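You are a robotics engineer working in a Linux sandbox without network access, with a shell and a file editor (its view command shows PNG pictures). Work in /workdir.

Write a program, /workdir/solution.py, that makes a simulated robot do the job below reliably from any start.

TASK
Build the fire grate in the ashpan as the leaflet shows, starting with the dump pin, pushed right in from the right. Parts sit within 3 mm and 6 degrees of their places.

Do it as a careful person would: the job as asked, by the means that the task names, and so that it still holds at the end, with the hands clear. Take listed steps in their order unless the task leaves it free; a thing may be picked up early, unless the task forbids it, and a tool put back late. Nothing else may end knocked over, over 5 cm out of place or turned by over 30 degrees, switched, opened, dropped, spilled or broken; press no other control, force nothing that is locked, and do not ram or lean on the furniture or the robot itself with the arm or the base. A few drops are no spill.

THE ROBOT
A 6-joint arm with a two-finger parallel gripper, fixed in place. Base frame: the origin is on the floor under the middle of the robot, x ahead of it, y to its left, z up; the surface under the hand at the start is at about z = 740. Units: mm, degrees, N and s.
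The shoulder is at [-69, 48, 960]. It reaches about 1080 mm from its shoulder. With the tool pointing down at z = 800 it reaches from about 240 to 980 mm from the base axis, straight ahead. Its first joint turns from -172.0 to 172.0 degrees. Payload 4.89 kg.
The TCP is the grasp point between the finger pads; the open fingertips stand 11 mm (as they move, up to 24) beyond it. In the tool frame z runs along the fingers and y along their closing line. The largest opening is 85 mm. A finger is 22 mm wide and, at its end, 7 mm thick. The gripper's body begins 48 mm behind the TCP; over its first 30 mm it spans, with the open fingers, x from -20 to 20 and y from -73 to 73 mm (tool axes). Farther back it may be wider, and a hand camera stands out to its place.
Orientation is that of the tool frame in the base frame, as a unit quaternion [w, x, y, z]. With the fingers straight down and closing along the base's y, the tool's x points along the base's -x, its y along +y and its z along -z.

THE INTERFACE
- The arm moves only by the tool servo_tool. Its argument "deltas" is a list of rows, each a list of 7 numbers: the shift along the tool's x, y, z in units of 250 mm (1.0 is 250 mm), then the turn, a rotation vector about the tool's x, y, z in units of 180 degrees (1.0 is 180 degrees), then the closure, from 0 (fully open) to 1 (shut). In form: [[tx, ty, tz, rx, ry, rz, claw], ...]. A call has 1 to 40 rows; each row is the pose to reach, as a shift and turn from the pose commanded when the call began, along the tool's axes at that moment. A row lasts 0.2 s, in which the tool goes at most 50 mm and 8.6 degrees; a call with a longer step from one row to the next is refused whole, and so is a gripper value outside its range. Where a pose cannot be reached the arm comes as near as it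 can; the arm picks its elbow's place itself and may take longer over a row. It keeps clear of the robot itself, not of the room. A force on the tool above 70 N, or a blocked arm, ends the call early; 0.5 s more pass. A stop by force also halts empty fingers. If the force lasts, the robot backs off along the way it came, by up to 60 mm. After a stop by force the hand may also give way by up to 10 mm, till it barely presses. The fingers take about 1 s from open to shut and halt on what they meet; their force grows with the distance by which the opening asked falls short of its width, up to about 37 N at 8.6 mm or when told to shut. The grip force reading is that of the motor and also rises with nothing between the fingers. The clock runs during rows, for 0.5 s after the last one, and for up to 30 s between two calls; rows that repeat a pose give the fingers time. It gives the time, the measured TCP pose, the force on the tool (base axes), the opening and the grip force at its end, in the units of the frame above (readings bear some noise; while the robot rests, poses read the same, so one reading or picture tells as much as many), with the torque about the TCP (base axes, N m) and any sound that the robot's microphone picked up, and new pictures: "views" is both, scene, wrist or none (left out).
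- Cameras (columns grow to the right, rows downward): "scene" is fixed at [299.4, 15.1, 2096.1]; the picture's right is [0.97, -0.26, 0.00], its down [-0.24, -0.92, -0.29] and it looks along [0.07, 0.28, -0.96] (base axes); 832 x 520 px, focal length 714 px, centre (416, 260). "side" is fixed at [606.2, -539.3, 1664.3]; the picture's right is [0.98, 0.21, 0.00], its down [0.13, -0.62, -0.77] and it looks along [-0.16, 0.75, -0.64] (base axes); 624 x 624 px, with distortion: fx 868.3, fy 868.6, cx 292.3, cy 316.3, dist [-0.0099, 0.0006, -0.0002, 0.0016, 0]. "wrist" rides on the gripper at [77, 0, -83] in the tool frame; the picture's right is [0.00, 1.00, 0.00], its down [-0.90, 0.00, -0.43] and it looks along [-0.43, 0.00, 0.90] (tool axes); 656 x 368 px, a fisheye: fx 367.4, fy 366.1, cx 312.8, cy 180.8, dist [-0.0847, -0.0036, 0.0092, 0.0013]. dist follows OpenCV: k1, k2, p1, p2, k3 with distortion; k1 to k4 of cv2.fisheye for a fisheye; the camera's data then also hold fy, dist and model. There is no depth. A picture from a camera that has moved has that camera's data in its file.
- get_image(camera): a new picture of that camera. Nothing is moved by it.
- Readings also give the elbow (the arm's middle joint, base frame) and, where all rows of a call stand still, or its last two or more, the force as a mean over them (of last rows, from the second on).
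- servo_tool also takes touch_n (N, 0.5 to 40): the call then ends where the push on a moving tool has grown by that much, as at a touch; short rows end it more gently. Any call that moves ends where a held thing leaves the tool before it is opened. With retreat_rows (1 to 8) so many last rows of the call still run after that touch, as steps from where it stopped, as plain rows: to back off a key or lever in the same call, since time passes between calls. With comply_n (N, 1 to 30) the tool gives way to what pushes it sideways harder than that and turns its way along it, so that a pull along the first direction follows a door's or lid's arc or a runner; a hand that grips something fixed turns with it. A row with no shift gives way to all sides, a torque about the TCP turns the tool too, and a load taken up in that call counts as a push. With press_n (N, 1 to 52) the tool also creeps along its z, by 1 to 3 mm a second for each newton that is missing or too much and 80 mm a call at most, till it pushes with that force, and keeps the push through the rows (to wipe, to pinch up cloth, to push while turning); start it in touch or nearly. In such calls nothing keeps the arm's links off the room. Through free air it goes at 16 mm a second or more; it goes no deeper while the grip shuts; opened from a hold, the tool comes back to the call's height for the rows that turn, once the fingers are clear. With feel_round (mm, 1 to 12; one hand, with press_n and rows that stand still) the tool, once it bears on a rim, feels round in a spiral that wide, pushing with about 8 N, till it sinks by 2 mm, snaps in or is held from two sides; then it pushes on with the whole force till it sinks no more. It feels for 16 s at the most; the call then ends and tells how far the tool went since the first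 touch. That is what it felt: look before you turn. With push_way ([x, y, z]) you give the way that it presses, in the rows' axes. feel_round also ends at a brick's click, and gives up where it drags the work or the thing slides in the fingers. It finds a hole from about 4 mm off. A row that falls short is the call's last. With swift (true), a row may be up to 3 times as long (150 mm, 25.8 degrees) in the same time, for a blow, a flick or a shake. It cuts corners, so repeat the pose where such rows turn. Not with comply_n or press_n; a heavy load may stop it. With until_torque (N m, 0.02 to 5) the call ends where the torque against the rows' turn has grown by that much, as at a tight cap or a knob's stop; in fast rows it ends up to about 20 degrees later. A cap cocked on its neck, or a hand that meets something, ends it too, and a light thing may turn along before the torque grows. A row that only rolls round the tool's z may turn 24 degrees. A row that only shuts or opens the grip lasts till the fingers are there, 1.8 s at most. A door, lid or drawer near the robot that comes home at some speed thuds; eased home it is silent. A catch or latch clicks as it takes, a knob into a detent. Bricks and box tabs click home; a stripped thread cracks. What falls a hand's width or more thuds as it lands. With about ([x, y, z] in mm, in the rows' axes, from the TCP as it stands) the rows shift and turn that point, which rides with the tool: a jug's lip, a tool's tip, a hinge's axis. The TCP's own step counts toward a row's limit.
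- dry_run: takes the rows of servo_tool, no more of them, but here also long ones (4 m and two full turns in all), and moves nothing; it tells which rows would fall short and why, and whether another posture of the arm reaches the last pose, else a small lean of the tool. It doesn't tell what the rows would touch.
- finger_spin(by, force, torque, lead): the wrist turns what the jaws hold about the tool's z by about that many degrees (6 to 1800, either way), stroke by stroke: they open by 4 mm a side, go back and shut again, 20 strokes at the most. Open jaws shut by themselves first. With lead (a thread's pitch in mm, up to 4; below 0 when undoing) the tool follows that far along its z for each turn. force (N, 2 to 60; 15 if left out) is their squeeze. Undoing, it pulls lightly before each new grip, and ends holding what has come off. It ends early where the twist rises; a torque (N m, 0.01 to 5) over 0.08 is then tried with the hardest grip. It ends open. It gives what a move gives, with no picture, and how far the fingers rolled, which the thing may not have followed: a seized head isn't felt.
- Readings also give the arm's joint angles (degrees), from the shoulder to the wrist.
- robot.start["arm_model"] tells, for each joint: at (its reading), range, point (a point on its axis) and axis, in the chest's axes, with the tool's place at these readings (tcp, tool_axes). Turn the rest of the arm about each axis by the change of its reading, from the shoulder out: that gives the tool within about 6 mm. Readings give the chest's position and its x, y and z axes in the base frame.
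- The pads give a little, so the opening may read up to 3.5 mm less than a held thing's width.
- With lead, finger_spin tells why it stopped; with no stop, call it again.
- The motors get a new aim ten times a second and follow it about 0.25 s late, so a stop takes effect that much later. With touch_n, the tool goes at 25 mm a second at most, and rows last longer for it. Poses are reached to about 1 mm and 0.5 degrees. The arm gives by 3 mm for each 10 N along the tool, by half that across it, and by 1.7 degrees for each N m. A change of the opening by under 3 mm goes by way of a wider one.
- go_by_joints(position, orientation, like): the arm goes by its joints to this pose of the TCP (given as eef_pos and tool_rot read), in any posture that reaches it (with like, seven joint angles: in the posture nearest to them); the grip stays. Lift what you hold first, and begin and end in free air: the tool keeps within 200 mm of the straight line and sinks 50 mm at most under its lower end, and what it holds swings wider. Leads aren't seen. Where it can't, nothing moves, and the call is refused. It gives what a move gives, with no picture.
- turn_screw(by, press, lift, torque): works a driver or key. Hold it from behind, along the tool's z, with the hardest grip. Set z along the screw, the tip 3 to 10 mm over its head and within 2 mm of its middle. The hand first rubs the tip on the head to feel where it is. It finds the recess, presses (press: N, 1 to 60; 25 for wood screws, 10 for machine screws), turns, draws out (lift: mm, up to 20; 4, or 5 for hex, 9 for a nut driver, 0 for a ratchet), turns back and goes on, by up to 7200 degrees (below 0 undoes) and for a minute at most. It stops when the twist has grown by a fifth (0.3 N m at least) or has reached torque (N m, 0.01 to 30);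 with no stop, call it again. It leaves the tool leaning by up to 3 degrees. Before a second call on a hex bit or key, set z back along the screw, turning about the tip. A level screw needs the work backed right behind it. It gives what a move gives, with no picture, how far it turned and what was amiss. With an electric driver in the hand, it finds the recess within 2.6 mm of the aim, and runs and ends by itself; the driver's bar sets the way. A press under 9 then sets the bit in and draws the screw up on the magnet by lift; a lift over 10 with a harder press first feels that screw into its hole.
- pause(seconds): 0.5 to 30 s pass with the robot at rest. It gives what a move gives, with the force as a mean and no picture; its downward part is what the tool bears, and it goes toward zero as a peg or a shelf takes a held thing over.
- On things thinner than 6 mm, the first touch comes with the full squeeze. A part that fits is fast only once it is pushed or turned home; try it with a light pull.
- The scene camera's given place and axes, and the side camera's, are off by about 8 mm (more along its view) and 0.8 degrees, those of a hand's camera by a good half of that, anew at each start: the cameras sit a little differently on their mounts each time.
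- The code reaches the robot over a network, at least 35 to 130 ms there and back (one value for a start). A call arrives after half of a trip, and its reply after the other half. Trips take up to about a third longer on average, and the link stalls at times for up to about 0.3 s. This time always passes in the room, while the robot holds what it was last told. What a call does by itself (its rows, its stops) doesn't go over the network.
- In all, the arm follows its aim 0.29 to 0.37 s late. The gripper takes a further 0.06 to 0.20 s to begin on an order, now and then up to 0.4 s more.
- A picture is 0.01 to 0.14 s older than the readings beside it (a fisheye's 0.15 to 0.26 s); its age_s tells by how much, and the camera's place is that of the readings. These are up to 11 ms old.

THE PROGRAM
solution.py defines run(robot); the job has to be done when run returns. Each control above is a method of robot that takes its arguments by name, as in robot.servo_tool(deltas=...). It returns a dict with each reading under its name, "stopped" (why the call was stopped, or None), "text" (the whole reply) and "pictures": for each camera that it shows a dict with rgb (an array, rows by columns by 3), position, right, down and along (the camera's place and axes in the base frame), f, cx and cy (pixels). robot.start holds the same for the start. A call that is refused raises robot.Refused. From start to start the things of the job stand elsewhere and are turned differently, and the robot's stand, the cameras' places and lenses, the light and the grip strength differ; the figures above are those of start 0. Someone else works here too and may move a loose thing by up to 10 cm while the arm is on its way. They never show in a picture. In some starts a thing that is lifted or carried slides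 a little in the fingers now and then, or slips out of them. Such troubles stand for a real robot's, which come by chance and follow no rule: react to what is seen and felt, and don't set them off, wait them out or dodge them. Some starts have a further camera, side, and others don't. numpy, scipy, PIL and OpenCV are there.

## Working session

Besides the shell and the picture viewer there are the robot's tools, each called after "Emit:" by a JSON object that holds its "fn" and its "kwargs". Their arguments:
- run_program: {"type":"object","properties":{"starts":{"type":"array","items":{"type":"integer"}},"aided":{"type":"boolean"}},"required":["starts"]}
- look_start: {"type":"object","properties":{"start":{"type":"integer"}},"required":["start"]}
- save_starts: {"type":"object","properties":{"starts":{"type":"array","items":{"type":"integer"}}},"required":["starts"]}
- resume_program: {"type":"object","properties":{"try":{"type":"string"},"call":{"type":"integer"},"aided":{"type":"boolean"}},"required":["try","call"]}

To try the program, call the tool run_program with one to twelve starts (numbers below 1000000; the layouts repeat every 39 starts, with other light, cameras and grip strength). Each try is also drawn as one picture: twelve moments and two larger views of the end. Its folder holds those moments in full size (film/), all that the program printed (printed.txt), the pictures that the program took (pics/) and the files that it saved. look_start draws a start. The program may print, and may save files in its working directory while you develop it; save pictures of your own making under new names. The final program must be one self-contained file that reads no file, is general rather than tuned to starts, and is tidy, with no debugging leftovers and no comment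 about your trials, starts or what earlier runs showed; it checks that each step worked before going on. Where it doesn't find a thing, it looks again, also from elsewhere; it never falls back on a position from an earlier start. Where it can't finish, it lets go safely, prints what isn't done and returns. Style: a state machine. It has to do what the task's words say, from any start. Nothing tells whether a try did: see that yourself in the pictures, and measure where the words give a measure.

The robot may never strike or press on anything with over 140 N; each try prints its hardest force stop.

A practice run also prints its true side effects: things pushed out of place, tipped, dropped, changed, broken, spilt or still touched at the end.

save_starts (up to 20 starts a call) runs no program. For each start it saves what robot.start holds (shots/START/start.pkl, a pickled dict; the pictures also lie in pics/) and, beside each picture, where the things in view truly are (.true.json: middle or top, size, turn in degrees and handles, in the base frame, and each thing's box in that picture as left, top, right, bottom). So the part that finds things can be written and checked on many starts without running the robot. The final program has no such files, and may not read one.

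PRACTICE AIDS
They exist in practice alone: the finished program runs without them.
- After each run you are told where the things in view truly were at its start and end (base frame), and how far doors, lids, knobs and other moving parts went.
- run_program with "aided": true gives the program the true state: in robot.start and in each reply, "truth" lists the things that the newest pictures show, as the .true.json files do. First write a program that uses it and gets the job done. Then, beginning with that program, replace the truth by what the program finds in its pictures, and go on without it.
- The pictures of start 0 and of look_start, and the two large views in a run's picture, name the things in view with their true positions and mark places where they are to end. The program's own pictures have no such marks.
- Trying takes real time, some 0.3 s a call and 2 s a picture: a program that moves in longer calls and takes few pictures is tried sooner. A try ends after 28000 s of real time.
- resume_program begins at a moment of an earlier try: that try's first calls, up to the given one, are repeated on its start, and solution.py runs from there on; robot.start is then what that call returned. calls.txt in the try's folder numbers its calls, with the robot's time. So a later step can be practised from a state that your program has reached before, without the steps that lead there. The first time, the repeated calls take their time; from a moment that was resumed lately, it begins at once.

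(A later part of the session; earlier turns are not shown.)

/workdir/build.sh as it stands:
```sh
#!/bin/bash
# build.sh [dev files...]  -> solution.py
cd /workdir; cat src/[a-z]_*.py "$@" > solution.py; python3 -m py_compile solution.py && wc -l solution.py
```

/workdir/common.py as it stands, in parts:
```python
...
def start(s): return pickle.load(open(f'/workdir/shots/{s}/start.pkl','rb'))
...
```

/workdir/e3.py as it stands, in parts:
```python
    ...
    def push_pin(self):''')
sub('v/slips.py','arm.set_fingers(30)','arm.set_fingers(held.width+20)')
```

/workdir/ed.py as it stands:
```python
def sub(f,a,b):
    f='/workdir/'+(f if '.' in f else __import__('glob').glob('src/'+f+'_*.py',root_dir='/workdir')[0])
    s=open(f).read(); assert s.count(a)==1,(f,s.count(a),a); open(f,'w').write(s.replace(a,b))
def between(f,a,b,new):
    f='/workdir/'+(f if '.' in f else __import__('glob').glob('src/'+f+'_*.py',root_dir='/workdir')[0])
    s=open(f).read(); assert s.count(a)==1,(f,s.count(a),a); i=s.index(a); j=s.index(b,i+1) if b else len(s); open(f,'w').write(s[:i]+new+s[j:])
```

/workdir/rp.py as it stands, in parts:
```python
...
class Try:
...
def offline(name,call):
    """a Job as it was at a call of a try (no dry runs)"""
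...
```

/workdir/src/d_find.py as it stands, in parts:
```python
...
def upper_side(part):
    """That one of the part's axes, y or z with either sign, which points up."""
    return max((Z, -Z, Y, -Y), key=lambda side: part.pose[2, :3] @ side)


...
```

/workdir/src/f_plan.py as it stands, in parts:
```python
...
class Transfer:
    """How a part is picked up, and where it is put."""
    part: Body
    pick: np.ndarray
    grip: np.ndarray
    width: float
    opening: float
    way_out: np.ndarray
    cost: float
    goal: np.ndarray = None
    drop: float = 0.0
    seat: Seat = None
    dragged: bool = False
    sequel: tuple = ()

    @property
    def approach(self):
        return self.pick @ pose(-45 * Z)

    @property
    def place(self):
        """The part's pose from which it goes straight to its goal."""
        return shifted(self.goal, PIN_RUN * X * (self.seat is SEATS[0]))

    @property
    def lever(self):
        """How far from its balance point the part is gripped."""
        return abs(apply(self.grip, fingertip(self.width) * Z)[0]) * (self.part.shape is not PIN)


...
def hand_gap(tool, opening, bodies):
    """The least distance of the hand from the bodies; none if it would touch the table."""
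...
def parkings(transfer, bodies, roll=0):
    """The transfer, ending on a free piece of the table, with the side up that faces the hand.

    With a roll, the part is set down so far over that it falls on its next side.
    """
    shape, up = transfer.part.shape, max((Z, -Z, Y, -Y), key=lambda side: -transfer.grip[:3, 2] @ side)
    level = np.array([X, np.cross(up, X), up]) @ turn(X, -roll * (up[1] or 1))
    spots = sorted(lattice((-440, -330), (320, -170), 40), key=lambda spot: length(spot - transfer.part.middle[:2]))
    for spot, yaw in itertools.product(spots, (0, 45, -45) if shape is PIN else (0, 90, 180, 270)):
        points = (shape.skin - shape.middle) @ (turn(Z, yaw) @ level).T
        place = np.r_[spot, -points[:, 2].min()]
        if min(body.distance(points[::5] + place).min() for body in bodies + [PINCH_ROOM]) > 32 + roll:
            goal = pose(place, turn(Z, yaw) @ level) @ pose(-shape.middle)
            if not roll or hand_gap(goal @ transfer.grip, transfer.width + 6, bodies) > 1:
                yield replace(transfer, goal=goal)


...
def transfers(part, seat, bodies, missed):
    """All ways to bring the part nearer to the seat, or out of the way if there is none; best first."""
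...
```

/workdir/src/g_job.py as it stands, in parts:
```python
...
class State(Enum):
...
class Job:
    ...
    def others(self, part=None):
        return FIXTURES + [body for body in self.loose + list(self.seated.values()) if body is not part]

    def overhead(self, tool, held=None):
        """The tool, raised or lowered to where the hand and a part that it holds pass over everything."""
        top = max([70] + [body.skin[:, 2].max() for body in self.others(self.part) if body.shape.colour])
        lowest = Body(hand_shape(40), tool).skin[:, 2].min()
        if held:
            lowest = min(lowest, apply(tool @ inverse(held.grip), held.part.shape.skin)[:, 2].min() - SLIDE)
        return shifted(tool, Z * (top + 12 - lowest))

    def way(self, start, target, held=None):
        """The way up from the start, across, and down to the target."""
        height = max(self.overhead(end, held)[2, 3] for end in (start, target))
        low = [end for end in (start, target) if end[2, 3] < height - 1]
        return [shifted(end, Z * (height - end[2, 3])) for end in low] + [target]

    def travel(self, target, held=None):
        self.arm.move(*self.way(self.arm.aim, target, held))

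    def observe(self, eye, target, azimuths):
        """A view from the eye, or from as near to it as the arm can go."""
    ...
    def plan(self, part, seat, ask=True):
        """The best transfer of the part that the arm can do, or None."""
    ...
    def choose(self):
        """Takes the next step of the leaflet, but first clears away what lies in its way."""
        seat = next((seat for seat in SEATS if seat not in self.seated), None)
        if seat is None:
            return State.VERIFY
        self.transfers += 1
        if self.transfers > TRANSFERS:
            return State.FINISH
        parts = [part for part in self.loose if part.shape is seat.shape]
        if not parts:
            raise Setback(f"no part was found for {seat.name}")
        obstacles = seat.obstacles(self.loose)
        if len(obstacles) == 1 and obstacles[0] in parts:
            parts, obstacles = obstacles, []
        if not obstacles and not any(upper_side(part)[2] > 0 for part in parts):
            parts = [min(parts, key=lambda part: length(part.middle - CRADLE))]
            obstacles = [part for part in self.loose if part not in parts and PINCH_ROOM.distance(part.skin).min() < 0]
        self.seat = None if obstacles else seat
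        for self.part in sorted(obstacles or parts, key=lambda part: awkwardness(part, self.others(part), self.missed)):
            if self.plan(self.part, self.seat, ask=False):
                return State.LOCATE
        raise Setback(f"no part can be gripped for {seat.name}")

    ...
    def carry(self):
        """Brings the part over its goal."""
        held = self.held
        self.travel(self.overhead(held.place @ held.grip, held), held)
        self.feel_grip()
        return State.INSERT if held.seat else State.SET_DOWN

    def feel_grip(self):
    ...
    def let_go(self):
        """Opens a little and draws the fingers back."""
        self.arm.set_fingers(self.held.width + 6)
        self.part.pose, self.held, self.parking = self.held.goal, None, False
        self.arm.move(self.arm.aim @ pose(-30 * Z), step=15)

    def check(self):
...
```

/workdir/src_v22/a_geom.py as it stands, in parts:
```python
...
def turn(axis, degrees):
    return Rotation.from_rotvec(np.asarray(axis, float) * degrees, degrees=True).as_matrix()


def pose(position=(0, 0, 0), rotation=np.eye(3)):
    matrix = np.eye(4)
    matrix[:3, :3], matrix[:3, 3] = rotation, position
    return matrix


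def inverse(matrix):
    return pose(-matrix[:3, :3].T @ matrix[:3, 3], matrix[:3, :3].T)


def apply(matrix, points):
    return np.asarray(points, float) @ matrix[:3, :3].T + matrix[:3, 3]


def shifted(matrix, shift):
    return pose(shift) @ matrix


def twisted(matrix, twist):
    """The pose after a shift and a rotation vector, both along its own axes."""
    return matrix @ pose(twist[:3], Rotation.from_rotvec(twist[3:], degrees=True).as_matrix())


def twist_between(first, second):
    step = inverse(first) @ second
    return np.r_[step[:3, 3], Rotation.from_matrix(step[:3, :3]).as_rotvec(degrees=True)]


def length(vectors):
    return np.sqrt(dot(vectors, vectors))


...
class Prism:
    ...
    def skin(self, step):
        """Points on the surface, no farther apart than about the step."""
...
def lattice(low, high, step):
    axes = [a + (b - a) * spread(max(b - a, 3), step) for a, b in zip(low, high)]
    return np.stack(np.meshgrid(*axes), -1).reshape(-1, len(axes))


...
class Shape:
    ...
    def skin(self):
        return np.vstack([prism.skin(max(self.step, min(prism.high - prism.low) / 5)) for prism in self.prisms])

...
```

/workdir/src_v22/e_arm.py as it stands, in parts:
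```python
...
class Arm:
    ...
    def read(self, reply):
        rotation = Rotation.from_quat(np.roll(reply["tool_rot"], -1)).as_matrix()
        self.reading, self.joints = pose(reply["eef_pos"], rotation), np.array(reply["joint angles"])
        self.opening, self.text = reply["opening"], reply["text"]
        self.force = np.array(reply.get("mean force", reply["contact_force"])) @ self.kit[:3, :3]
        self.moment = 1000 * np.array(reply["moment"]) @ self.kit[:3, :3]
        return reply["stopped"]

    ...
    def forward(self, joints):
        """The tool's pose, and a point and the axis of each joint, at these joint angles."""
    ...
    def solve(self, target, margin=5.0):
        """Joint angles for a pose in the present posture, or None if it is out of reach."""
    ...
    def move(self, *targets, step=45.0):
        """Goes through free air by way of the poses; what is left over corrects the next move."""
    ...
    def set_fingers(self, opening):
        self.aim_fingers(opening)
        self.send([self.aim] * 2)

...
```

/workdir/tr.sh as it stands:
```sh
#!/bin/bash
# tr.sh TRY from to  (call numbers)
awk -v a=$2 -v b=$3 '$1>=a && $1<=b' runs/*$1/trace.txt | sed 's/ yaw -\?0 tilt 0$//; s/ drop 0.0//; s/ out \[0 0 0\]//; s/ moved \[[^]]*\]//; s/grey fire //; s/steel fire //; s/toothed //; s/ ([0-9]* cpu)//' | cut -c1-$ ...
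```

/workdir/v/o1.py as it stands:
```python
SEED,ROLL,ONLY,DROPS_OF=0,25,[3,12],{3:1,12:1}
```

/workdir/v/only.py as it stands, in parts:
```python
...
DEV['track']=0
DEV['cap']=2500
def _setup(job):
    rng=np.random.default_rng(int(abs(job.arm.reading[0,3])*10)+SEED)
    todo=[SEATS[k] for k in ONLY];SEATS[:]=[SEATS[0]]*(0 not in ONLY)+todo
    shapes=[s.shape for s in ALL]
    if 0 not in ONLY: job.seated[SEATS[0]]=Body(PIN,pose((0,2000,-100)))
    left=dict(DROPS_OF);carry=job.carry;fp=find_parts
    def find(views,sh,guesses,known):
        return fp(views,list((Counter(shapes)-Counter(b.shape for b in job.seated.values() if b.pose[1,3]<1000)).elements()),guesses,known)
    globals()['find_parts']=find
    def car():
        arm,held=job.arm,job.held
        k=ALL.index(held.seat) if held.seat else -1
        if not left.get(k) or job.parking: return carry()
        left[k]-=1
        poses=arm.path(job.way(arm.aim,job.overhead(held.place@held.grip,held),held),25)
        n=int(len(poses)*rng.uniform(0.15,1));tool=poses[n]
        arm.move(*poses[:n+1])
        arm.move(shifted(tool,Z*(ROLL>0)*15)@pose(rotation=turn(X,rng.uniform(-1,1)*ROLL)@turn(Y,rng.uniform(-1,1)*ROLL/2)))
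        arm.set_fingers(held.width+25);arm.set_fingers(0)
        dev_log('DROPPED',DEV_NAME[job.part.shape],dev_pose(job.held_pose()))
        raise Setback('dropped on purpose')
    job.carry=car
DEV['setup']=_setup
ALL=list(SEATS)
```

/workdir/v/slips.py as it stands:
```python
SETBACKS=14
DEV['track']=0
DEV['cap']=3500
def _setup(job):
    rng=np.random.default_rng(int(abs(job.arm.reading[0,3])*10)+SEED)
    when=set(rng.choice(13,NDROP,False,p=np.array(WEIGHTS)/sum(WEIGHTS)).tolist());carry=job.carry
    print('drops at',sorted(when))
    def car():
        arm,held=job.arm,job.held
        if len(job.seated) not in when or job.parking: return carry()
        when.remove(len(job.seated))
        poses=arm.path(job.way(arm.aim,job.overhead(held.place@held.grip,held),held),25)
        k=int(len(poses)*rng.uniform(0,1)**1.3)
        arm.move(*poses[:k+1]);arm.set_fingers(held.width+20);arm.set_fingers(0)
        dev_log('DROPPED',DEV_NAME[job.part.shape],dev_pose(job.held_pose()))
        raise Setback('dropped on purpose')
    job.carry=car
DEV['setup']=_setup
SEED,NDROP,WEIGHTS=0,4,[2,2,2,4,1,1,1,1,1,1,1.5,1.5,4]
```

```bash
cd /workdir && cat > moved.py <<'EOF'
from rp import *
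# when did things other than the parts (or named parts) move?
T=Try(sys.argv[1]);last={}
for e in T.looks:
    for t in e['truth'] or []:
        if any(w in t['name'] for w in sys.argv[2:]):
            c=apply(inverse(T.kit),t['centre']);L=last.setdefault(t['name'],[])
            if all(length(c-o)>3 for o in L): L.append(c);print(e['call'],t['name'],c.round(),t['tilt'],end=' | ')
print()
EOF
python3 moved.py 024_start86 nut; python3 moved.py 024_start88 leaflet; python3 moved.py 024_start87 bearer 'grey fire'
g() { ./tr.sh $1 $2 $3 ${4:-130} | grep -v -e 'CHOOSE' -e ' confirm ' -e ' cal ' -e SURVEY -e 'CARRY T' -e 'feel 6' ; }; g 024_start88 41 1400 | awk '{k=$3 $4 $5 $6 $7; if (!(c[k]++>1)) print}' | head -50
```

```text
22 brass hanger nut [350. -85.   5.] 0 | 31 brass hanger nut [400. -85.   5.] 0 | 31 steel centre nut [376. -29.   6.] 0 | 110 brass hanger nut [383. -69.   5.] 0 | 
7 fire grate leaflet [  2. 282. 133.] 0 | 282 fire grate leaflet [ 21. 272. 133.] 0 | 
4 grey fire bar [-304.  135.   14.] 0 | 4 grey fire bar [-375.   -4.   14.] 0 | 4 grey fire bar [-250.  -35.   24.] 0 | 4 grey fire bar [-157.   77.   14.] 0 | 4 grey fire bar [ -76. -175.   14.] 0 | 4 grey fire bar [-130.  -35.   24.] 0 | 4 toothed bearer [185.  30.  19.] 0 | 4 toothed bearer [186.  75.  19.] 0 | 146 toothed bearer [193.  75.  19.] 0 | 244 grey fire bar [-316.  131.    3.] 90 | 244 grey fire bar [-150.   77.   14.] 0 | 
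47 71s inspect red damper q 0.75 [184.9 120.1 4.9][0 0 0] T-est [0.2 -0.1 1.1]
49 71s LOCATE grip [0 -5.5 75.6][180 0 180] w 14.0 op 28.0 cost 3 goal [0 -79.4 8][0 0 0]
58 90s DROPPED red damper [145.5 60.6 106.4][-4 -8 1]
58 90s SETBACK carry dropped on purpose
106 162s inspect dump pin q 0.87 [182.4 -111.8 13.3][0 -5 161] T-est [-0.5 0.1 -0.8] yaw 0 tilt 4
110 162s LOCATE grip [14 0 18.1][180 0 180] w 16.0 op 30.0 cost 114 goal [300.7 -269.3 8][0 0 45]
119 183s move [288.1 -236.2 121.4][179 0 -117] F [-1.3 0.4 -0.3] op 0.0 STOP stopped in row 17: the held thing left the tool; the 
119 183s SETBACK carry the part has slipped out
168 262s inspect red damper q 0.72 [158.9 39.5 26.6][75 37 81] T-est [-0.5 -0.1 1] yaw -1 tilt 78
169 262s LOCATE grip [0 20 58.3][180 -60 -90] w 24.0 op 28.0 cost 73 goal [0 -79.4 8][0 0 0] drop 13.0
173 276s SETBACK grasp the fingers met something
222 326s inspect red damper q 0.71 [158.7 39.2 26.9][75 37 81] T-est [-0.3 -0.2 0.8] yaw -0 tilt 78
223 326s LOCATE grip [0 20 58.3][180 -60 -90] w 24.0 op 28.0 cost 121 goal [0 -79.4 8][0 0 0] drop 13.0
238 360s feel 4 [-0.6 -61.6 115.9][180 -60 -90] F [-0.1 0.1 2.3] op 23.9 STOP 
257 387s inspect arch q 0.86 [-268.9 214.7 0.8][0 0 69] T-est [-0.6 -0.5 -0.4]
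258 387s LOCATE grip [0 0 48.3][180 0 180] w 34.0 op 48.0 cost 4 goal [0 50.1 57.6][0 0 0]
273 417s DROPPED arch [-240.5 200.3 111.7][19 -2 58]
273 417s SETBACK carry dropped on purpose
321 462s inspect arch q 0.59 [-335.3 281.7 19][90 0 61] T-est [0.1 0.6 -2] yaw -0 tilt 90
323 462s LOCATE grip [-2.9 27 38.2][90 0 14] w 2.1 op 16.1 cost 74 goal [-300 -301.7 7.2][25 0 0]
383 535s inspect arch q 0.57 [-307.2 -278.8 17][90 0 21] T-est [0 0.1 0] yaw -0 tilt 90
385 535s LOCATE grip [0 25 38.2][90 0 0] w 2.1 op 16.1 cost 60 goal [-331.7 -310 7.2][25 0 -90]
445 608s inspect arch q 0.57 [-207.3 -290.9 17][-90 0 59] T-est [0.4 -0.6 0] yaw -0 tilt 90
455 608s LOCATE grip [0 -25 38.2][90 0 180] w 2.1 op 16.1 cost 60 goal [-331.7 -310 7.2][-25 0 90]
512 681s inspect arch q 0.49 [-229.6 -265.8 17][-90 0 112] T-est [0 0.2 0] yaw 0 tilt 90
515 681s LOCATE grip [0 -25 38.2][90 0 180] w 2.1 op 16.1 cost 60 goal [-331.7 -310 7.2][-25 0 90]
571 752s inspect arch q 0.54 [-208.5 -282.8 17][-90 0 111] T-est [0.2 -0.1 0] yaw -0 tilt 90
633 821s inspect arch q 0.88 [-312.5 -316.4 39.2][180 0 99] T-est [-0.3 -0.4 0.4] yaw 0 tilt 179
638 821s LOCATE grip [56 0 -9.1][0 0 180] w 34.0 op 48.0 cost 84 goal [-276.2 -310 36][124 0 90]
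650 846s move [-284 -254.2 53.8][-124 0 -90] F [0 -0.7 -0.1] op 0.0 STOP stopped in row 6: the held thing left the tool; the comma
650 846s SETBACK set_down the part has slipped out
698 896s inspect arch q 0.56 [-125 -222.5 17][90 0 -69] T-est [0.2 0.5 0] yaw -0 tilt 90
700 896s LOCATE grip [0 25 38.2][90 0 0] w 2.1 op 10.1 cost 68 goal [-331.7 -310 7.2][25 0 -90]
760 966s inspect arch q 0.82 [-286.7 -272.1 39.3][-180 -3 15] T-est [0 0.4 0.2] yaw -0 tilt 178
764 966s LOCATE grip [-56 0 -9.1][0 0 0] w 34.0 op 48.0 cost 84 goal [-276.2 -310 36][124 0 90] dry 1
824 1042s inspect arch q 0.61 [-297.1 -309.8 17][90 0 89] T-est [-0.7 -0.3 0] yaw -0 tilt 90
826 1042s LOCATE grip [0 25 38.2][-90 0 -180] w 2.1 op 16.1 cost 60 goal [-300 -301.7 7.2][25 0 0]
885 1116s inspect arch q 0.85 [-279 -267.2 39.1][-180 -2 148] T-est [0.7 -0.3 0.5] yaw 0 tilt 178
898 1116s LOCATE grip [56 0 -9.1][0 0 180] w 34.0 op 48.0 cost 84 goal [-420 -246.2 36][124 0 180] dry 1
957 1190s inspect arch q 0.54 [-420.3 -267.4 17][90 0 -176] T-est [-0.2 0.5 0] yaw 0 tilt 90
1023 1268s inspect arch q 0.50 [-325.7 -223.2 17][-90 0 166] T-est [-0.7 0.4 0] yaw 0 tilt 90
1027 1268s LOCATE grip [0 -25 38.2][-90 0 0] w 2.1 op 16.1 cost 60 goal [-331.7 -310 7.2][-25 0 90]
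1040 1290s feel 15 [-335.5 -259.7 65.8][-180 0 166] F [0 0.8 -0.2] op 0.0 STOP 
1040 1290s SETBACK grasp the part is caught, or has slipped out
1089 1339s inspect arch q 0.51 [-326.5 -224.5 17][-90 0 166] T-est [0 0.4 0] yaw -0 tilt 90
1092 1339s LOCATE grip [0 -37 38.2][-90 0 0] w 2.1 op 16.1 cost 84 goal [-331.7 -310 7.2][-25 0 90]
1150 1410s inspect arch q 0.86 [-317.4 -310.5 0][0 0 94] T-est [-0.4 0.2 0.4]
1152 1410s LOCATE grip [0 0 48.3][180 0 180] w 34.0 op 48.0 cost 4 goal [0 50.1 57.6][0 0 0]
1156 1419s SETBACK grasp the fingers do not hold the part
1204 1466s inspect arch q 0.82 [-382 -275.2 0][0 0 97] T-est [-0.1 -0.5 0.4] yaw 1 tilt 0
```

```bash
cd /workdir && g() { ./tr.sh $1 $2 $3 ${4:-130} | grep -v -e 'CHOOSE' -e ' confirm ' -e ' cal ' -e SURVEY -e 'CARRY T' -e 'feel 6' ; }; g 024_start87 41 1400 | awk '{k=$3 $4 $5 $6 $7; if (!(c[k]++>1)) print}' | head -36
```

```text
46 59s inspect red damper q 0.82 [184.8 120.4 5.4][1 0 0] T-est [0.2 -1.1 0.7]
47 59s LOCATE grip [0 -5.5 75.6][180 0 0] w 14.0 op 28.0 cost 3 goal [0 -79.4 8][0 0 0]
55 77s DROPPED red damper [109.6 35.7 106.8][5 -7 0]
55 77s SETBACK carry dropped on purpose
103 153s inspect dump pin q 0.86 [154 -48.2 8.2][0 0 75] T-est [0.6 1.8 -0.3]
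107 153s LOCATE grip [14 0 18.1][180 0 180] w 16.0 op 30.0 cost 114 goal [340.7 -189.3 8][0 0 45]
128 188s inspect red damper q 0.65 [164.7 68.1 30.4][99 -32 77] T-est [0.6 -5.3 10.4] yaw 1 tilt 95
129 188s LOCATE grip [0 5.9 33][90 0 0] w 66.0 op 80.0 cost 116 goal [147 -310 12.5][90 0 90]
149 224s inspect red damper q 0.22 [147.5 -309.1 0.1][88 0 90] T-est [-0.6 -0.1 11.1] yaw 0 tilt 90
149 224s SETBACK locate the part is no longer where it was
197 273s inspect red damper q 0.67 [147.5 -309.1 0.4][-89 0 -90] T-est [-0.3 -0.1 0.5] yaw 0 tilt 90
199 273s LOCATE grip [0 -27.8 64.3][-180 45 -90] w 14.0 op 28.0 cost 40 goal [0 -79.4 8][0 0 0]
209 299s feel 4 [-0.4 -111.6 114.1][-180 45 -90] F [-0.6 -0.3 0.2] op 13.0 STOP 
228 330s inspect arch q 0.85 [-442.6 19.9 1][0 0 97] T-est [0.1 0.4 -0.6] yaw -1 tilt 0
230 330s LOCATE grip [0 0 48.3][180 0 180] w 34.0 op 48.0 cost 4 goal [0 50.1 57.6][0 0 0]
238 352s DROPPED arch [-224.9 46.6 111.5][13 -7 47]
238 352s SETBACK carry dropped on purpose
287 406s inspect arch q 0.90 [-251.8 86.9 39.1][180 -2 130] T-est [0.1 1.1 0.5] yaw 0 tilt 178
295 406s LOCATE grip [56 0 -9.1][0 0 0] w 34.0 op 48.0 cost 86 goal [-420 -246.2 36][124 0 180]
350 478s inspect arch q 0.49 [-421.3 -265.2 17][90 0 -179] T-est [0 0 0] yaw 0 tilt 90
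352 478s LOCATE grip [0 25 38.2][90 0 0] w 2.1 op 16.1 cost 60 goal [-420 -238.3 7.2][25 0 180]
413 555s inspect arch q 0.44 [-324 -120.7 17][-90 0 160] T-est [0.4 0.2 0] yaw -0 tilt 90
416 555s LOCATE grip [0 -25 38.2][-90 0 0] w 2.1 op 16.1 cost 60 goal [-331.7 -270 7.2][-25 0 90]
476 628s inspect arch q 0.53 [-261 -222.5 17][-90 0 135] T-est [-0.4 -0.1 0] yaw -0 tilt 90
484 628s LOCATE grip [0 -25 38.2][90 0 180] w 2.1 op 16.1 cost 60 goal [-251.7 -310 7.2][-25 0 90]
545 702s inspect arch q 0.83 [-288.1 -331.7 39.4][-180 3 88] T-est [-0.5 -0.9 0.1] yaw 0 tilt 178
551 702s LOCATE grip [56 0 -9.1][0 0 180] w 34.0 op 48.0 cost 84 goal [-276.2 -310 36][124 0 90]
612 776s inspect arch q 0.59 [-296 -310.1 17][90 0 93] T-est [-1 -0.3 0] yaw -0 tilt 90
615 776s LOCATE grip [0 25 38.2][-90 0 -180] w 2.1 op 16.1 cost 60 goal [-228.3 -310 7.2][25 0 90]
674 847s inspect arch q 0.82 [-183.3 -255 39.2][-180 0 169] T-est [0 -0.1 0.4] yaw -0 tilt 179
740 933s inspect arch q 0.47 [-379.8 -348 17][90 0 179] T-est [-0.5 0 0] yaw -0 tilt 90
743 933s LOCATE grip [0 25 38.2][90 0 0] w 2.1 op 16.1 cost 60 goal [-420 -318.3 7.2][25 0 180]
803 1009s inspect arch q 0.42 [-329.3 -211.1 17][-90 0 152] T-est [0.2 -0.2 0] yaw -1 tilt 90
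806 1009s LOCATE grip [0 -25 38.2][-90 0 0] w 2.1 op 16.1 cost 60 goal [-331.7 -270 7.2][-25 0 90]
862 1080s inspect arch q 0.83 [-304.5 -255.6 39][-180 -2 137] T-est [0.8 -0.4 0.6] yaw 0 tilt 178
930 1152s inspect arch q 0.54 [-297.3 -270 17][90 0 92] T-est [-0.4 0.1 0] yaw -0 tilt 90
```

```bash
cd /workdir && cat > e4.py <<'EOF'
from ed import *
sub('f','''    sequel: tuple = ()
''','''    sequel: tuple = ()
    release: float = 6.0
''')
sub('f','''lattice((-440, -330), (320, -170), 40)''','''lattice((-440, -330), (240, -170), 40)''')
sub('f','''            if not roll or hand_gap(goal @ transfer.grip, transfer.width + 6, bodies) > 1:
                yield replace(transfer, goal=goal)
''','''            if not roll or hand_gap(goal @ transfer.grip, transfer.width + release, bodies) > 1:
                yield replace(transfer, goal=goal, release=release)
''')
sub('f','''    spots = sorted(lattice(''','''    release = 42 if roll and up[1] else transfer.release
    spots = sorted(lattice(''')
sub('g','''        self.arm.set_fingers(self.held.width + 6)
        self.part.pose, self.held, self.parking = self.held.goal, None, False
        self.arm.move(self.arm.aim @ pose(-30 * Z), step=15)
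''','''        held = self.held
        self.arm.set_fingers(held.width + held.release)
        self.part.pose, self.held, self.parking = held.goal, None, False
        self.arm.move(self.arm.aim @ pose(-(24 + held.release) * Z), step=15)
''')
sub('g','''"""Opens a little and draws the fingers back."""''','''"""Opens as far as is needed and draws the fingers back."""''')
between('g','    def way(self','    def travel(','''    def way(self, start, target, held=None):
        """The way up from the start, across in front of the leaflet, and down to the target."""
        height, limit = max(self.overhead(end, held)[2, 3] for end in (start, target)), 70 if held else 150
        high = [shifted(end, Z * (height - end[2, 3])) for end in (start, target)]
        front = [shifted(end, Y * min(limit - end[1, 3], 0)) for end in high]
        poses = [start, high[0], *front, high[1], target]
        return [end for last, end in zip(poses, poses[1:-1])
                if min(length(twist_between(end, other)) for other in (last, target)) > 1] + [target]

''')
sub('g','''        if not obstacles and not any(upper_side(part)[2] > 0 for part in parts):''',
'''        if not obstacles and seat.shape in HEELS and not any(upper_side(part)[2] > 0 for part in parts):''')
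sub('v/only.py','arm.set_fingers(held.width+25);arm.set_fingers(0)','arm.set_fingers(held.width+25);job.held=None')
sub('v/slips.py','arm.set_fingers(held.width+20);arm.set_fingers(0)','arm.set_fingers(held.width+20);job.held=None')
sub('v/only.py',"    job.carry=car\n","    job.carry=car;job.verify=lambda:State.DONE\n")
sub('v/only.py',"DEV['cap']=2500","DEV['cap']=450")
EOF
python3 e4.py; grep -n "overhead(" src/g_job.py; cat > t1.py <<'EOF'
from rp import *
T,job=offline('024_start85',47);arm=job.arm
t=job.plan(job.part,SEATS[3],ask=False);print(t.grip[:3,3],arm.solve(t.pick))
lifted=shifted(t.pick,25*Z);arm.joints=arm.solve(lifted);arm.reading=arm.command=arm.kit@lifted
for p in job.way(lifted,job.overhead(t.place@t.grip,t),t): print(p[:3,3],arm.solve(p,-10),arm.solve(p))
print(arm.model['range'])
EOF
python3 t1.py
```

```text
60:    def overhead(self, tool, held=None):
70:        height, limit = max(self.overhead(end, held)[2, 3] for end in (start, target)), 70 if held else 150
221:        self.travel(self.overhead(held.place @ held.grip, held), held)
[ 0.   -5.5  75.58] [  16.57   63.45   -0.     39.22  102.71   89.99 -118.82]
[185.39 114.96 165.59] [  16.57   60.83   -0.     31.98   92.86   89.99 -118.82] [  16.57   60.83   -0.     31.98   92.86   89.99 -118.82]
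[185.39  70.   165.59] [  15.08   52.     -0.     48.85  100.9    89.99 -120.32] [  15.08   52.     -0.     48.85  100.9    89.99 -120.32]
[  0.   -84.9  165.58] [  22.96   24.9    -0.     95.37  120.27   90.   -112.06] [  22.96   24.9    -0.     95.37  120.27   90.   -112.06]
[[-170.0, 170.0], [-95.0, 112.0], [0.0, 0.0], [2.0, 164.0], [-66.0, 273.0], [-170.0, 170.0], [-175.0, 175.0]]
```

```bash
cd /workdir && cat > t1.py <<'EOF'
from rp import *
T,job=offline('024_start85',47);arm=job.arm
for t in itertools.islice(transfers(job.part,SEATS[3],job.others(job.part),[]),2):
    print(t.grip[:3,0],arm.solve(t.pick))
    j0=arm.solve(t.pick)
    if j0 is None: continue
    lifted=shifted(t.pick,25*Z);arm.joints=arm.solve(lifted);arm.reading=arm.command=arm.kit@lifted
    for p in job.way(lifted,job.overhead(t.place@t.grip,t),t): print(p[:3,3],arm.solve(p,-10))
print([ (l['call'],(inverse(T.kit)@l['tool'])[:3,3].round()) for l in T.looks if 40<l['call']<70]);print(open(T.dir+'/calls.txt').read().split('\n')[44:58])
print(T.kit[:3,3],apply(T.kit,(185,115,166)),apply(inverse(T.kit),arm.chest[:3,3]))
EOF
python3 t1.py
```

```text
[1. 0. 0.] [  16.57   63.45   -0.     39.22  102.71   89.99 -118.82]
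[185.39 114.96 165.59] [  16.57   60.83   -0.     31.98   92.86   89.99 -118.82]
[185.39  70.   165.59] [  15.08   52.     -0.     48.85  100.9    89.99 -120.32]
[  0.   -84.9  165.58] [  22.96   24.9    -0.     95.37  120.27   90.   -112.06]
[-1.  0.  0.] [ 16.57  63.46  -0.    39.21 102.71  89.99  61.17]
[185.39 114.96 165.59] [16.57 60.84 -0.   31.97 92.85 89.99 61.17]
[185.39  70.   165.59] [ 15.08  52.    -0.    48.84 100.89  89.99  59.68]
[  0.   -84.9  165.58] [ 22.95  24.9   -0.    95.37 120.27  90.    67.93]
[(43, array([151.,  78., 151.])), (46, array([136.,  89., 142.])), (66, array([ 340., -154.,  147.])), (69, array([ 263., -156.,  148.]))]
['45 49.9 s servo_tool', '46 49.9 s get_image', '47 50.3 s dry_run', '48 52.4 s servo_tool', '49 53.4 s servo_tool', '50 54.5 s servo_tool', '51 58.3 s servo_tool', '52 59.8 s servo_tool', '53 62.5 s servo_tool', '54 64.1 s servo_tool', '55 67.2 s servo_tool', '56 67.3 s dry_run', '57 70.5 s servo_tool', '58 72.2 s servo_tool']
[636.39 424.3  740.  ] [848.55 374.89 906.  ] [-150.29 -749.96  219.8 ]
```

```bash
cd /workdir && cat > t1.py <<'EOF'
from rp import *
T,job=offline('024_start85',47);arm=job.arm
rng=np.random.default_rng(0)
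for t in itertools.islice(transfers(job.part,SEATS[3],job.others(job.part),[]),2):
    lifted=shifted(t.pick,25*Z);j=arm.solve(lifted);end=job.overhead(t.place@t.grip,t);bad=0
    for k in range(100):
        arm.joints=j+rng.normal(0,1,7)*(1,1,0,3,1,1,1)
        s=arm.solve(twisted(end,rng.normal(0,.3,6)),-10)
        if s is None: bad+=1
    print(bad)
arm.joints=j;joints=j.copy()
for _ in range(8):
    tool,points,axes=arm.forward(joints);gap=twist_between(tool,end)
    slopes=np.hstack([np.radians(np.cross(axes,tool[:3,3]-points))@tool[:3,:3],axes@tool[:3,:3]]);step=np.linalg.lstsq(slopes.T,gap,rcond=1e-6)[0]
    joints+=step*min(1,20/abs(step[:-1]).max());print(joints,length(gap))
print(np.array(arm.model['axis']),arm.model['at'])
EOF
python3 t1.py; grep -n "joint angles" -r runs/024_start85/*.txt | head -2; sed -n '/def way/,/def travel/p' runs/024_start85/solution.py
```

```text
0
0
[ 17.43  51.42  -0.    57.6  109.05  90.    62.1 ] 278.8924499472269
[ 19.05  39.29  -0.    77.6  116.9   90.    63.84] 215.65746617853972
[ 22.26  24.75  -0.    97.6  122.35  90.    67.23] 124.78051205019514
[ 22.96  24.87  -0.    95.4  120.26  90.    67.94] 15.413569030287803
[ 22.95  24.9   -0.    95.37 120.27  90.    67.93] 0.3123085781571278
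[ 22.95  24.9   -0.    95.37 120.27  90.    67.93] 0.00010371019438740146
[ 22.95  24.9   -0.    95.37 120.27  90.    67.93] 1.4135659195403639e-11
[ 22.95  24.9   -0.    95.37 120.27  90.    67.93] 6.54817357451577e-14
[[ 0.    0.    1.  ]
 [-0.69  0.73  0.  ]
 [ 0.    0.    0.  ]
 [-0.69  0.73  0.  ]
 [ 0.69 -0.73  0.  ]
 [-0.73 -0.69 -0.  ]
 [ 0.    0.   -1.  ]] [43.42, -4.89, 0.0, 99.63, 94.75, 90.01, 43.4]
def way_out(part, bodies):
    """The shift, if any, that the part needs before it can be lifted; None if it is shut in."""
    points, others = part.skin, near(bodies, part.middle, 200)
    limit = min(clearance(points, others), 0) - 1.5
    for slide, slope in [(0, 0), *itertools.product((30, -30, 70, -70, 110, -110, 140, -140), (0, 1))]:
        shift = part.pose[:3, 0] * (1, 1, slope) * slide + Z * bool(slide)
        steps = [shift * share for share in (0.2, 0.4, 0.6, 0.8)] + [shift + Z * z for z in (4, 10, 18, 28, 45)]
        if all(clearance(points + step, others) > limit for step in steps):
            return shift
    return None


def holds(part):
    """Ways to grip the part from its upper side: the tool's pose in its frame, a width, a cost."""
    shape, up = part.shape, upper_side(part)
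    across, skin = np.cross(X, up), shape.skin
    for offset in OFFSETS[shape]:
        beneath = skin[abs(skin[:, 0] - offset) < 11]
        if not len(beneath) or np.ptp(beneath[:, 0]) < 7:
            continue
        top, bottom = (beneath @ up).max(), (beneath @ up).min()
        askew = 0.35 * abs(offset) * (shape is not PIN or offset < 0)
        leans = (0, 14, -14, 28, -28) if askew < 4 else -np.sign(offset) * np.arange(0, 41 if askew > 18 else 1, 20)
        depths = DEPTHS[shape] if up[2] else (min(top - bottom - 1.2, 16), 4)
        for depth, lean in itertools.product((5.5,) if shape is PIN and offset < 0 else depths, leans):
            gripped = beneath[beneath @ up > top - depth] @ across
            slant, width = np.sin(np.radians(lean)), np.ptp(gripped)
            height = top - depth + 11 * abs(slant)
            centre = (offset + 12 * slant) * X + (gripped.min() + width / 2) * across + height * up
            for side in (1, -1):
                tips = pose(centre, np.c_[side * X, side * across, -up] @ turn(Y, side * lean))
                cost = askew + 0.6 * abs(lean) + 2 * max(16 - top + height, 0) + 2 * (side * offset > 0)
                yield tips @ pose(-fingertip(width) * Z), width, cost


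def slanted_holds(part):
    """Ways to grip the damper's knob from the front, or its tab from the back, standing or lying."""
    for way, width, corner in ((1, 14, (0, -3, 55)), (-1, 24, (0, -6, 56))) if part.shape is DAMPER else ():
        for lean, side in itertools.product((45, 30, 60), (1, -1)):
            rotation = turn(X, way * lean) @ upright(90 * side)
            tips = pose(corner - 11 * way * side * rotation[:, 0], rotation)
            if (part.pose @ tips)[2, 2] < -0.45:
                yield tips @ pose(-fingertip(width) * Z), width, 40 + 0.3 * abs(lean - 45)


def picks(part, bodies, missed):
    """Ways to pick the part up, the cheapest first; places where a grip has missed cost more."""
    shift, waiting = way_out(part, bodies), []
    ways = sorted([*holds(part), *slanted_holds(part)], key=lambda hold: hold[2])
    for grip, width, cost in ways if shift is not None else []:
        pick = part.pose @ grip
        again = 40 * sum(length(pick[:3, 3] - place) < 10 for place in missed)
        for spare, penalty in ((14, 0), (8, 8), (4, 25)):
            gap = min(hand_gap(pick @ pose(-back * Z), width + spare, bodies) for back in (0, 20))
            if gap > 0.3:
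                total = cost + again + penalty + 10 * max(2.5 - gap, 0)
                waiting.append(Transfer(part, pick, grip, width, width + spare, shift, total))
            if gap > 2.5:
                break
        waiting.sort(key=lambda transfer: transfer.cost)
        while waiting and waiting[0].cost <= cost:
            yield waiting.pop(0)
    yield from waiting


def awkwardness(part, bodies, missed):
    """A measure that is least for the part that is easiest to take."""
    return 100 * (upper_side(part)[2] <= 0) + next((pick.cost for pick in picks(part, bodies, missed)), 999)


def pinches(part, bodies):
    """Ways to grip a part that lies on the cradle by its top edge, so that it turns up."""
    for cradle, side in itertools.product(CRADLE_SIDES if part.shape in HEELS else [], (1, -1)):
        place, heel = inverse(cradle) @ part.pose, HEELS[part.shape]
        off = apply(place, heel * Z) - HEEL_PLACE
        if (abs(off) < (12, 5, 9)).all() and abs(place[0, 0]) > 0.995 and place[1, 2] < -0.7:
            width, opening = part.shape.high[1] - part.shape.low[1], 17 + part.shape.high[2] - heel
            tips = pose(PINCH_TIPS + X * off[0], turn(X, PINCH_TILT) @ upright(90 - 90 * side))
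            pick = cradle @ tips @ pose(-fingertip(width) * Z)
            grip = pose((heel + 8 + fingertip(width)) * Z, upright(90 - 90 * side * np.sign(place[0, 0])))
            if min(hand_gap(pick @ pose(-back * Z), opening, bodies) for back in (0, 20, 45)) > 0.3:
                yield Transfer(part, pick, grip, width, opening, np.zeros(3), 0)


def seatings(transfer, seat, bodies):
    """The transfer, ending in the seat; where the fingers have no room, it is let go just above it."""
    def has_room(goal, drop):
        tool = shifted(goal, drop * Z + 4 * X * (seat.shape is PIN)) @ transfer.grip
        return hand_gap(tool, transfer.width + 5, bodies) > 0.3

    most = DROPS.get(seat.shape, 0)
    for goal in seat.poses:
        if has_room(goal, most):
            drop = next(drop for drop in range(most + 1) if has_room(goal, drop))
            yield replace(transfer, goal=goal, drop=drop, seat=seat)


def cradlings(transfer, bodies):
    """The transfer, ending flat on the cradle's posts, with the pinch that is to follow."""
    shape, side = transfer.part.shape, upper_side(transfer.part)[1]
    rotation = np.c_[side * X, side * Z, -Y]
    for cradle in CRADLE_SIDES:
        laid = Body(shape, cradle @ pose(HEEL_PLACE - rotation @ (0, -side * shape.high[1], HEELS[shape]), rotation))
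        if hand_gap(laid.pose @ transfer.grip, transfer.width + 10, bodies) > 0.3 and clearance(laid.skin, bodies) > -1:
            for pinch in pinches(laid, bodies):
                yield replace(transfer, goal=laid.pose, sequel=(shifted(pinch.approach, 60 * Z), pinch.pick))


def draggings(transfer, bodies):
    """The transfer, ending on the table a short straight way off, with no lift and no turn."""
    part, points = transfer.part, transfer.part.skin
    others = near(bodies, part.middle, 300)
    limit = min(clearance(points, others), 0) - 1.5
    grip, width, _ = min(holds(part), key=lambda hold: hold[2])
    shifts = itertools.product((0, 30, -30, 70, -70, 110, -110, 170, -170), (0, 20, -20, 45, -45))
    for along, across in sorted(shifts, key=length):
        shift = turn(Z, heading(part.pose[:, 0])) @ (along, across, 1.5)
        down = shift - Z * (1.5 + points[:, 2].min())
        if (min(body.distance(points + down).min() for body in others) > 8
                and hand_gap(shifted(part.pose, down) @ grip, width + 14, others) > 5
                and all(clearance(points + share * shift, others) > limit
                        and hand_gap(shifted(transfer.pick, share * shift), transfer.opening, others) > 0.3
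                        for share in (0.2, 0.4, 0.6, 0.8, 1))):
            yield replace(transfer, way_out=shift, goal=shifted(part.pose, down), dragged=True)


def parkings(transfer, bodies, roll=0):
    """The transfer, ending on a free piece of the table, with the side up that faces the hand.

    With a roll, the part is set down so far over that it falls on its next side.
    """
    shape, up = transfer.part.shape, max((Z, -Z, Y, -Y), key=lambda side: -transfer.grip[:3, 2] @ side)
    level = np.array([X, np.cross(up, X), up]) @ turn(X, -roll * (up[1] or 1))
    spots = sorted(lattice((-440, -330), (320, -170), 40), key=lambda spot: length(spot - transfer.part.middle[:2]))
    for spot, yaw in itertools.product(spots, (0, 45, -45) if shape is PIN else (0, 90, 180, 270)):
        points = (shape.skin - shape.middle) @ (turn(Z, yaw) @ level).T
        place = np.r_[spot, -points[:, 2].min()]
        if min(body.distance(points[::5] + place).min() for body in bodies + [PINCH_ROOM]) > 32 + roll:
            goal = pose(place, turn(Z, yaw) @ level) @ pose(-shape.middle)
            if not roll or hand_gap(goal @ transfer.grip, transfer.width + 6, bodies) > 1:
                yield replace(transfer, goal=goal)


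def some_parkings(transfer, bodies, roll=0):
    """The nearest parkings, and a few that lie farther off."""
    endings = parkings(transfer, bodies, roll)
    return itertools.chain(itertools.islice(endings, 12), itertools.islice(endings, 0, 56, 7))


def transfers(part, seat, bodies, missed):
    """All ways to bring the part nearer to the seat, or out of the way if there is none; best first."""
    shape, up = part.shape, upper_side(part)
    for transfer in pinches(part, bodies):
        yield from some_parkings(transfer, bodies)
    options, spare_options = itertools.tee(picks(part, bodies, missed))
    for transfer in options if seat else []:
        from_above = transfer.grip[2, 2] < -0.45
        if from_above and transfer.lever < 46 and (shape is not PIN or transfer.width > 10):
            yield from seatings(transfer, seat, bodies)
        elif up[1] and transfer.lever < 30 and shape in HEELS:
            yield from (replace(ending, cost=ending.cost + 60) for ending in cradlings(transfer, bodies))
        elif (up[2] < 0 or up[1] and shape is ARCH) and (transfer.lever < 30 or up[2] and shape is ARCH):
            roll = 35 if shape is not ARCH else 56 if up[2] else 65
            yield from (replace(ending, cost=ending.cost + 60) for ending in some_parkings(transfer, bodies, roll))
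    for transfer in spare_options if shape is not DAMPER or up[1] else []:
        drags = draggings(transfer, bodies) if transfer.lever > 46 else []
        endings = itertools.chain(drags, some_parkings(transfer, bodies))
        yield from (replace(ending, cost=ending.cost + 100 + 10 * (not ending.dragged)) for ending in endings)


# ----------------------------------------------------------------------------------- the job

TABLE_HEIGHT = 740.0
# Views of the whole work: where the camera is, what it looks at, and its side of the hand.
SURVEY = [((-50, -200, 430), (-50, -40, 0), 270),
          ((-130, 110, 230), (0, 10, 30), 140), ((-260, 110, 320), (-210, 60, 0), 180),
          ((-450, 90, 320), (-420, 40, 0), 180), ((-470, -150, 320), (-440, -110, 0), 180),
          ((-310, -160, 320), (-250, -120, 0), 180), ((-150, -100, 200), (0, -20, 30), 250),
          ((-130, -260, 320), (-130, -190, 0), 270), ((0, -60, 230), (0, 0, 30), 270),
          ((130, -260, 320), (130, -190, 0), 270), ((330, -130, 320), (270, -100, 0), 0),
          ((290, 90, 320), (240, 50, 0), 0), ((130, 110, 230), (0, 10, 30), 40)]
# How high above its seat each part is still clear of it, has just entered it, and can be let go.
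ENTRIES = {BEARER: (32, 21, 14), DAMPER: (53, 37, 20), FIRE_BAR: (18, 5, 7), SIDE_BAR: (18, 5, 7), ARCH: (17, 8, 7)}
# The room that is left for a part that has slid down in the fingers.
SLIDE = 8.0
SETBACKS, TRANSFERS = 16, 45


class State(Enum):
    FIND_KIT = auto()
    SURVEY = auto()
    CHOOSE = auto()
    LOCATE = auto()
    GRASP = auto()
    CARRY = auto()
    INSERT = auto()
    SET_DOWN = auto()
    CHECK = auto()
    VERIFY = auto()
    RECOVER = auto()
    FINISH = auto()
    DONE = auto()


class Job:
    """The state machine; each state is a method of the same name that gives the next state."""

    def __init__(self, robot):
        self.robot, self.arm = robot, Arm(robot)
        self.calibrated, self.setbacks, self.surveys, self.transfers = False, 0, 0, 0
        self.loose, self.seated, self.missed = [], {}, []
        self.part = self.seat = self.transfer = self.held = None
        self.parking = False

    def run(self):
        state = State.FIND_KIT
        while state is not State.DONE:
            try:
                state = getattr(self, state.name.lower())()
            except Exception as trouble:
                self.setbacks += 1
                print(f"{state.name}: {trouble}")
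                state = State.RECOVER if self.setbacks < SETBACKS else State.FINISH

    # What is known of the table.

    def others(self, part=None):
        return FIXTURES + [body for body in self.loose + list(self.seated.values()) if body is not part]

    def overhead(self, tool, held=None):
        """The tool, raised or lowered to where the hand and a part that it holds pass over everything."""
        top = max([70] + [body.skin[:, 2].max() for body in self.others(self.part) if body.shape.colour])
        lowest = Body(hand_shape(40), tool).skin[:, 2].min()
        if held:
            lowest = min(lowest, apply(tool @ inverse(held.grip), held.part.shape.skin)[:, 2].min() - SLIDE)
        return shifted(tool, Z * (top + 12 - lowest))

    def way(self, start, target, held=None):
        """The way up from the start, across, and down to the target."""
        height = max(self.overhead(end, held)[2, 3] for end in (start, target))
        low = [end for end in (start, target) if end[2, 3] < height - 1]
        return [shifted(end, Z * (height - end[2, 3])) for end in low] + [target]

    def travel(self, target, held=None):
```

Emit:
{"fn": "save_starts", "kwargs": {"starts": [85]}}

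```text
shots/85: start.pkl, pics/000_scene.true.json, pics/000_wrist.true.json, pics/000_side.true.json
```

```bash
cd /workdir && cat > t1.py <<'EOF'
from rp import *
import rp
T,job=offline('024_start85',47);arm=job.arm
st=pickle.load(open('shots/85/start.pkl','rb'));arm.model=st['arm_model'];arm.chest=pose(st['chest position'],np.transpose(st['chest axes']));arm.joints=arm.solve(arm.aim,-10)
for t in itertools.islice(transfers(job.part,SEATS[3],job.others(job.part),[]),2):
    lifted=shifted(t.pick,25*Z);arm.joints=arm.solve(lifted,-10);print(arm.joints)
    for p in job.way(lifted,job.overhead(t.place@t.grip,t),t): print(p[:3,3],arm.solve(p,-10))
print([round(b.skin[:,2].max()) for b in job.others(job.part) if b.shape.colour])
EOF
python3 t1.py
```

```text
[  16.57   62.43   -0.     37.58  100.05   90.   -118.83]
[185.39 114.96 165.59] [  16.57   60.88   -0.     31.96   92.88   90.   -118.83]
[185.39  70.   165.59] [  15.08   52.04   -0.     48.85  100.92   90.   -120.32]
[  0.   -84.9  165.58] [  22.95   24.94   -0.     95.38  120.31   90.   -112.07]
[ 16.57  62.43  -0.    37.58 100.06  90.    61.17]
[185.39 114.96 165.59] [16.57 60.87 -0.   31.96 92.88 90.   61.17]
[185.39  70.   165.59] [ 15.08  52.03  -0.    48.85 100.92  90.    59.68]
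[  0.   -84.9  165.58] [ 22.95  24.94  -0.    95.38 120.31  90.    67.93]
[70, 8, 23, 16, 22, 48, 48, 39, 39, 32, 32, 28, 17, 30, 28, 29, 40]
```

```bash
cd /workdir && python3 - <<'EOF'
from ed import *
sub('v/only.py',"n=int(len(poses)*rng.uniform(0.15,1));tool=poses[n]","n=int(len(poses)*rng.uniform(0.45,.7));tool=poses[n]")
sub('v/only.py',"turn(X,rng.uniform(-1,1)*ROLL)@turn(Y,rng.uniform(-1,1)*ROLL/2)","turn(X,rng.choice((-1,1))*ROLL)")
sub('v/only.py',"DEV['cap']=450","DEV['cap']=330")
EOF
echo "SEED,ROLL,ONLY,DROPS_OF=0,40,[12],{12:1}" > v/o1.py; ./build.sh dev_trace.py v/only.py v/o1.py
```

```text
1978 solution.py
```

Emit:
{"fn": "run_program", "kwargs": {"starts": [127,119], "aided": true}}

```text
start 127: the program ran to its end; ended at 195 s after 127 calls; force stops 0; side effects: none; picture: runs/026_start127/film.png
truly, at the start (base frame, mm): tall side bar middle [272.0, 598.0, 768.0], turned -45.0 degrees; grey fire bar middle [209.0, 508.0, 754.0], turned -152.0 degrees; grey fire bar middle [189.0, 674.0, 754.0], turned 157.0 degrees; grey fire bar middle [293.0, 576.0, 764.0], turned -45.0 degrees; grey fire bar middle [287.0, 410.0, 754.0], turned -47.0 degrees; grey fire bar middle [404.0, 328.0, 755.0], turned -95.0 degrees; grey fire bar middle [560.0, 527.0, 754.0], turned -106.0 degrees; tall side bar middle [336.0, 534.0, 768.0], turned -45.0 degrees; toothed bearer middle [647.0, 315.0, 759.0], turned -45.0 degrees; toothed bearer middle [679.0, 346.0, 759.0], turned -45.0 degrees; red damper middle [707.0, 374.0, 779.0], turned -45.0 degrees; dump pin middle [570.0, 165.0, 748.0], turned 116.0 degrees; steel fire arch middle [456.0, 766.0, 760.0], turned -156.0 degrees; brass hanger nut middle [682.0, 117.0, 745.0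], turned -45.0 degrees; fire grate leaflet middle [696.0, 622.0, 873.0], turned -46.0 degrees; steel centre nut middle [739.0, 138.0, 746.0], turned -45.0 degrees
truly, at the end (base frame, mm): tall side bar middle [272.0, 598.0, 768.0], turned -45.0 degrees; grey fire bar middle [209.0, 508.0, 754.0], turned -152.0 degrees; grey fire bar middle [189.0, 674.0, 754.0], turned 157.0 degrees; grey fire bar middle [293.0, 576.0, 764.0], turned -45.0 degrees; grey fire bar middle [287.0, 410.0, 754.0], turned -47.0 degrees; grey fire bar middle [404.0, 328.0, 755.0], turned -95.0 degrees; grey fire bar middle [560.0, 527.0, 754.0], turned -106.0 degrees; tall side bar middle [338.0, 532.0, 769.0], turned -45.0 degrees; toothed bearer middle [647.0, 315.0, 759.0], turned -45.0 degrees; toothed bearer middle [679.0, 346.0, 759.0], turned -45.0 degrees; red damper middle [707.0, 374.0, 779.0], turned -45.0 degrees; dump pin middle [570.0, 165.0, 748.0], turned 116.0 degrees; steel fire arch middle [531.0, 459.0, 818.0], turned 135.0 degrees; fire grate leaflet middle [696.0, 622.0, 873.0], turned -46.0 degrees; red spring buckle middle [824.0, 223.0, 765.0], turned -39.0 degrees; red clamp block middle [778.0, 177.0, 744.0], turned -52.0 degrees
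CARRY: 'NoneType' object has no attribute 'grip'
seated 2 setbacks 1 clock 195.0

start 119: the program ran to its end; ended at 258 s after 179 calls; force stops 0; side effects: none; picture: runs/026_start119/film.png
truly, at the start (base frame, mm): tall side bar middle [308.0, 562.0, 768.0], turned -45.0 degrees; grey fire bar middle [197.0, 568.0, 754.0], turned 142.0 degrees; grey fire bar middle [286.0, 583.0, 764.0], turned -45.0 degrees; grey fire bar middle [365.0, 330.0, 754.0], turned 162.0 degrees; grey fire bar middle [350.0, 520.0, 764.0], turned -45.0 degrees; grey fire bar middle [460.0, 611.0, 754.0], turned -171.0 degrees; grey fire bar middle [601.0, 264.0, 754.0], turned -172.0 degrees; tall side bar middle [371.0, 499.0, 768.0], turned -45.0 degrees; toothed bearer middle [682.0, 279.0, 759.0], turned -45.0 degrees; toothed bearer middle [714.0, 311.0, 759.0], turned -45.0 degrees; red damper middle [742.0, 339.0, 779.0], turned -45.0 degrees; dump pin middle [566.0, 149.0, 748.0], turned 99.0 degrees; steel fire arch middle [344.0, 749.0, 760.0], turned 94.0 degrees
truly, at the end (base frame, mm): tall side bar middle [308.0, 562.0, 768.0], turned -45.0 degrees; grey fire bar middle [197.0, 568.0, 754.0], turned 142.0 degrees; grey fire bar middle [286.0, 583.0, 764.0], turned -45.0 degrees; grey fire bar middle [365.0, 330.0, 754.0], turned 162.0 degrees; grey fire bar middle [349.0, 519.0, 764.0], turned -45.0 degrees; grey fire bar middle [459.0, 609.0, 754.0], turned -172.0 degrees; grey fire bar middle [601.0, 264.0, 754.0], turned -172.0 degrees; tall side bar middle [371.0, 499.0, 768.0], turned -45.0 degrees; toothed bearer middle [682.0, 279.0, 759.0], turned -45.0 degrees; toothed bearer middle [714.0, 311.0, 759.0], turned -45.0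 degrees; red damper middle [742.0, 339.0, 779.0], turned -45.0 degrees; dump pin middle [566.0, 149.0, 748.0], turned 99.0 degrees; steel fire arch middle [566.0, 424.0, 818.0], turned 135.0 degrees; fire grate leaflet middle [712.0, 582.0, 873.0], turned -46.0 degrees; red spring buckle middle [859.0, 187.0, 765.0], turned -39.0 degrees; brass hanger nut middle [718.0, 81.0, 745.0], turned -45.0 degrees
CARRY: 'NoneType' object has no attribute 'grip'
CARRY: the part has slipped out
seated 2 setbacks 2 clock 258.2
```

```bash
cd /workdir; cat > g.sh <<'EOF'
#!/bin/bash
./tr.sh $1 $2 $3 ${4:-140} | grep -v -e 'CHOOSE *$' -e ' confirm .* q 0.[6-9]' -e ' cal ' -e 'CARRY T-est \[-\?[01][^ ]* -\?[01][^ ]* -\?[01][^ ]*\]' | sed -E 's/(SURVEY seated [0-9]* loose [0-9]*);.*/\1/'
EOF
chmod +x g.sh; ./g.sh 025_start127 41 400; ./g.sh 025_start119 41 400
```

```text
awk: fatal: cannot open file `runs/*025_start127/trace.txt' for reading: No such file or directory
awk: fatal: cannot open file `runs/*025_start119/trace.txt' for reading: No such file or directory
```

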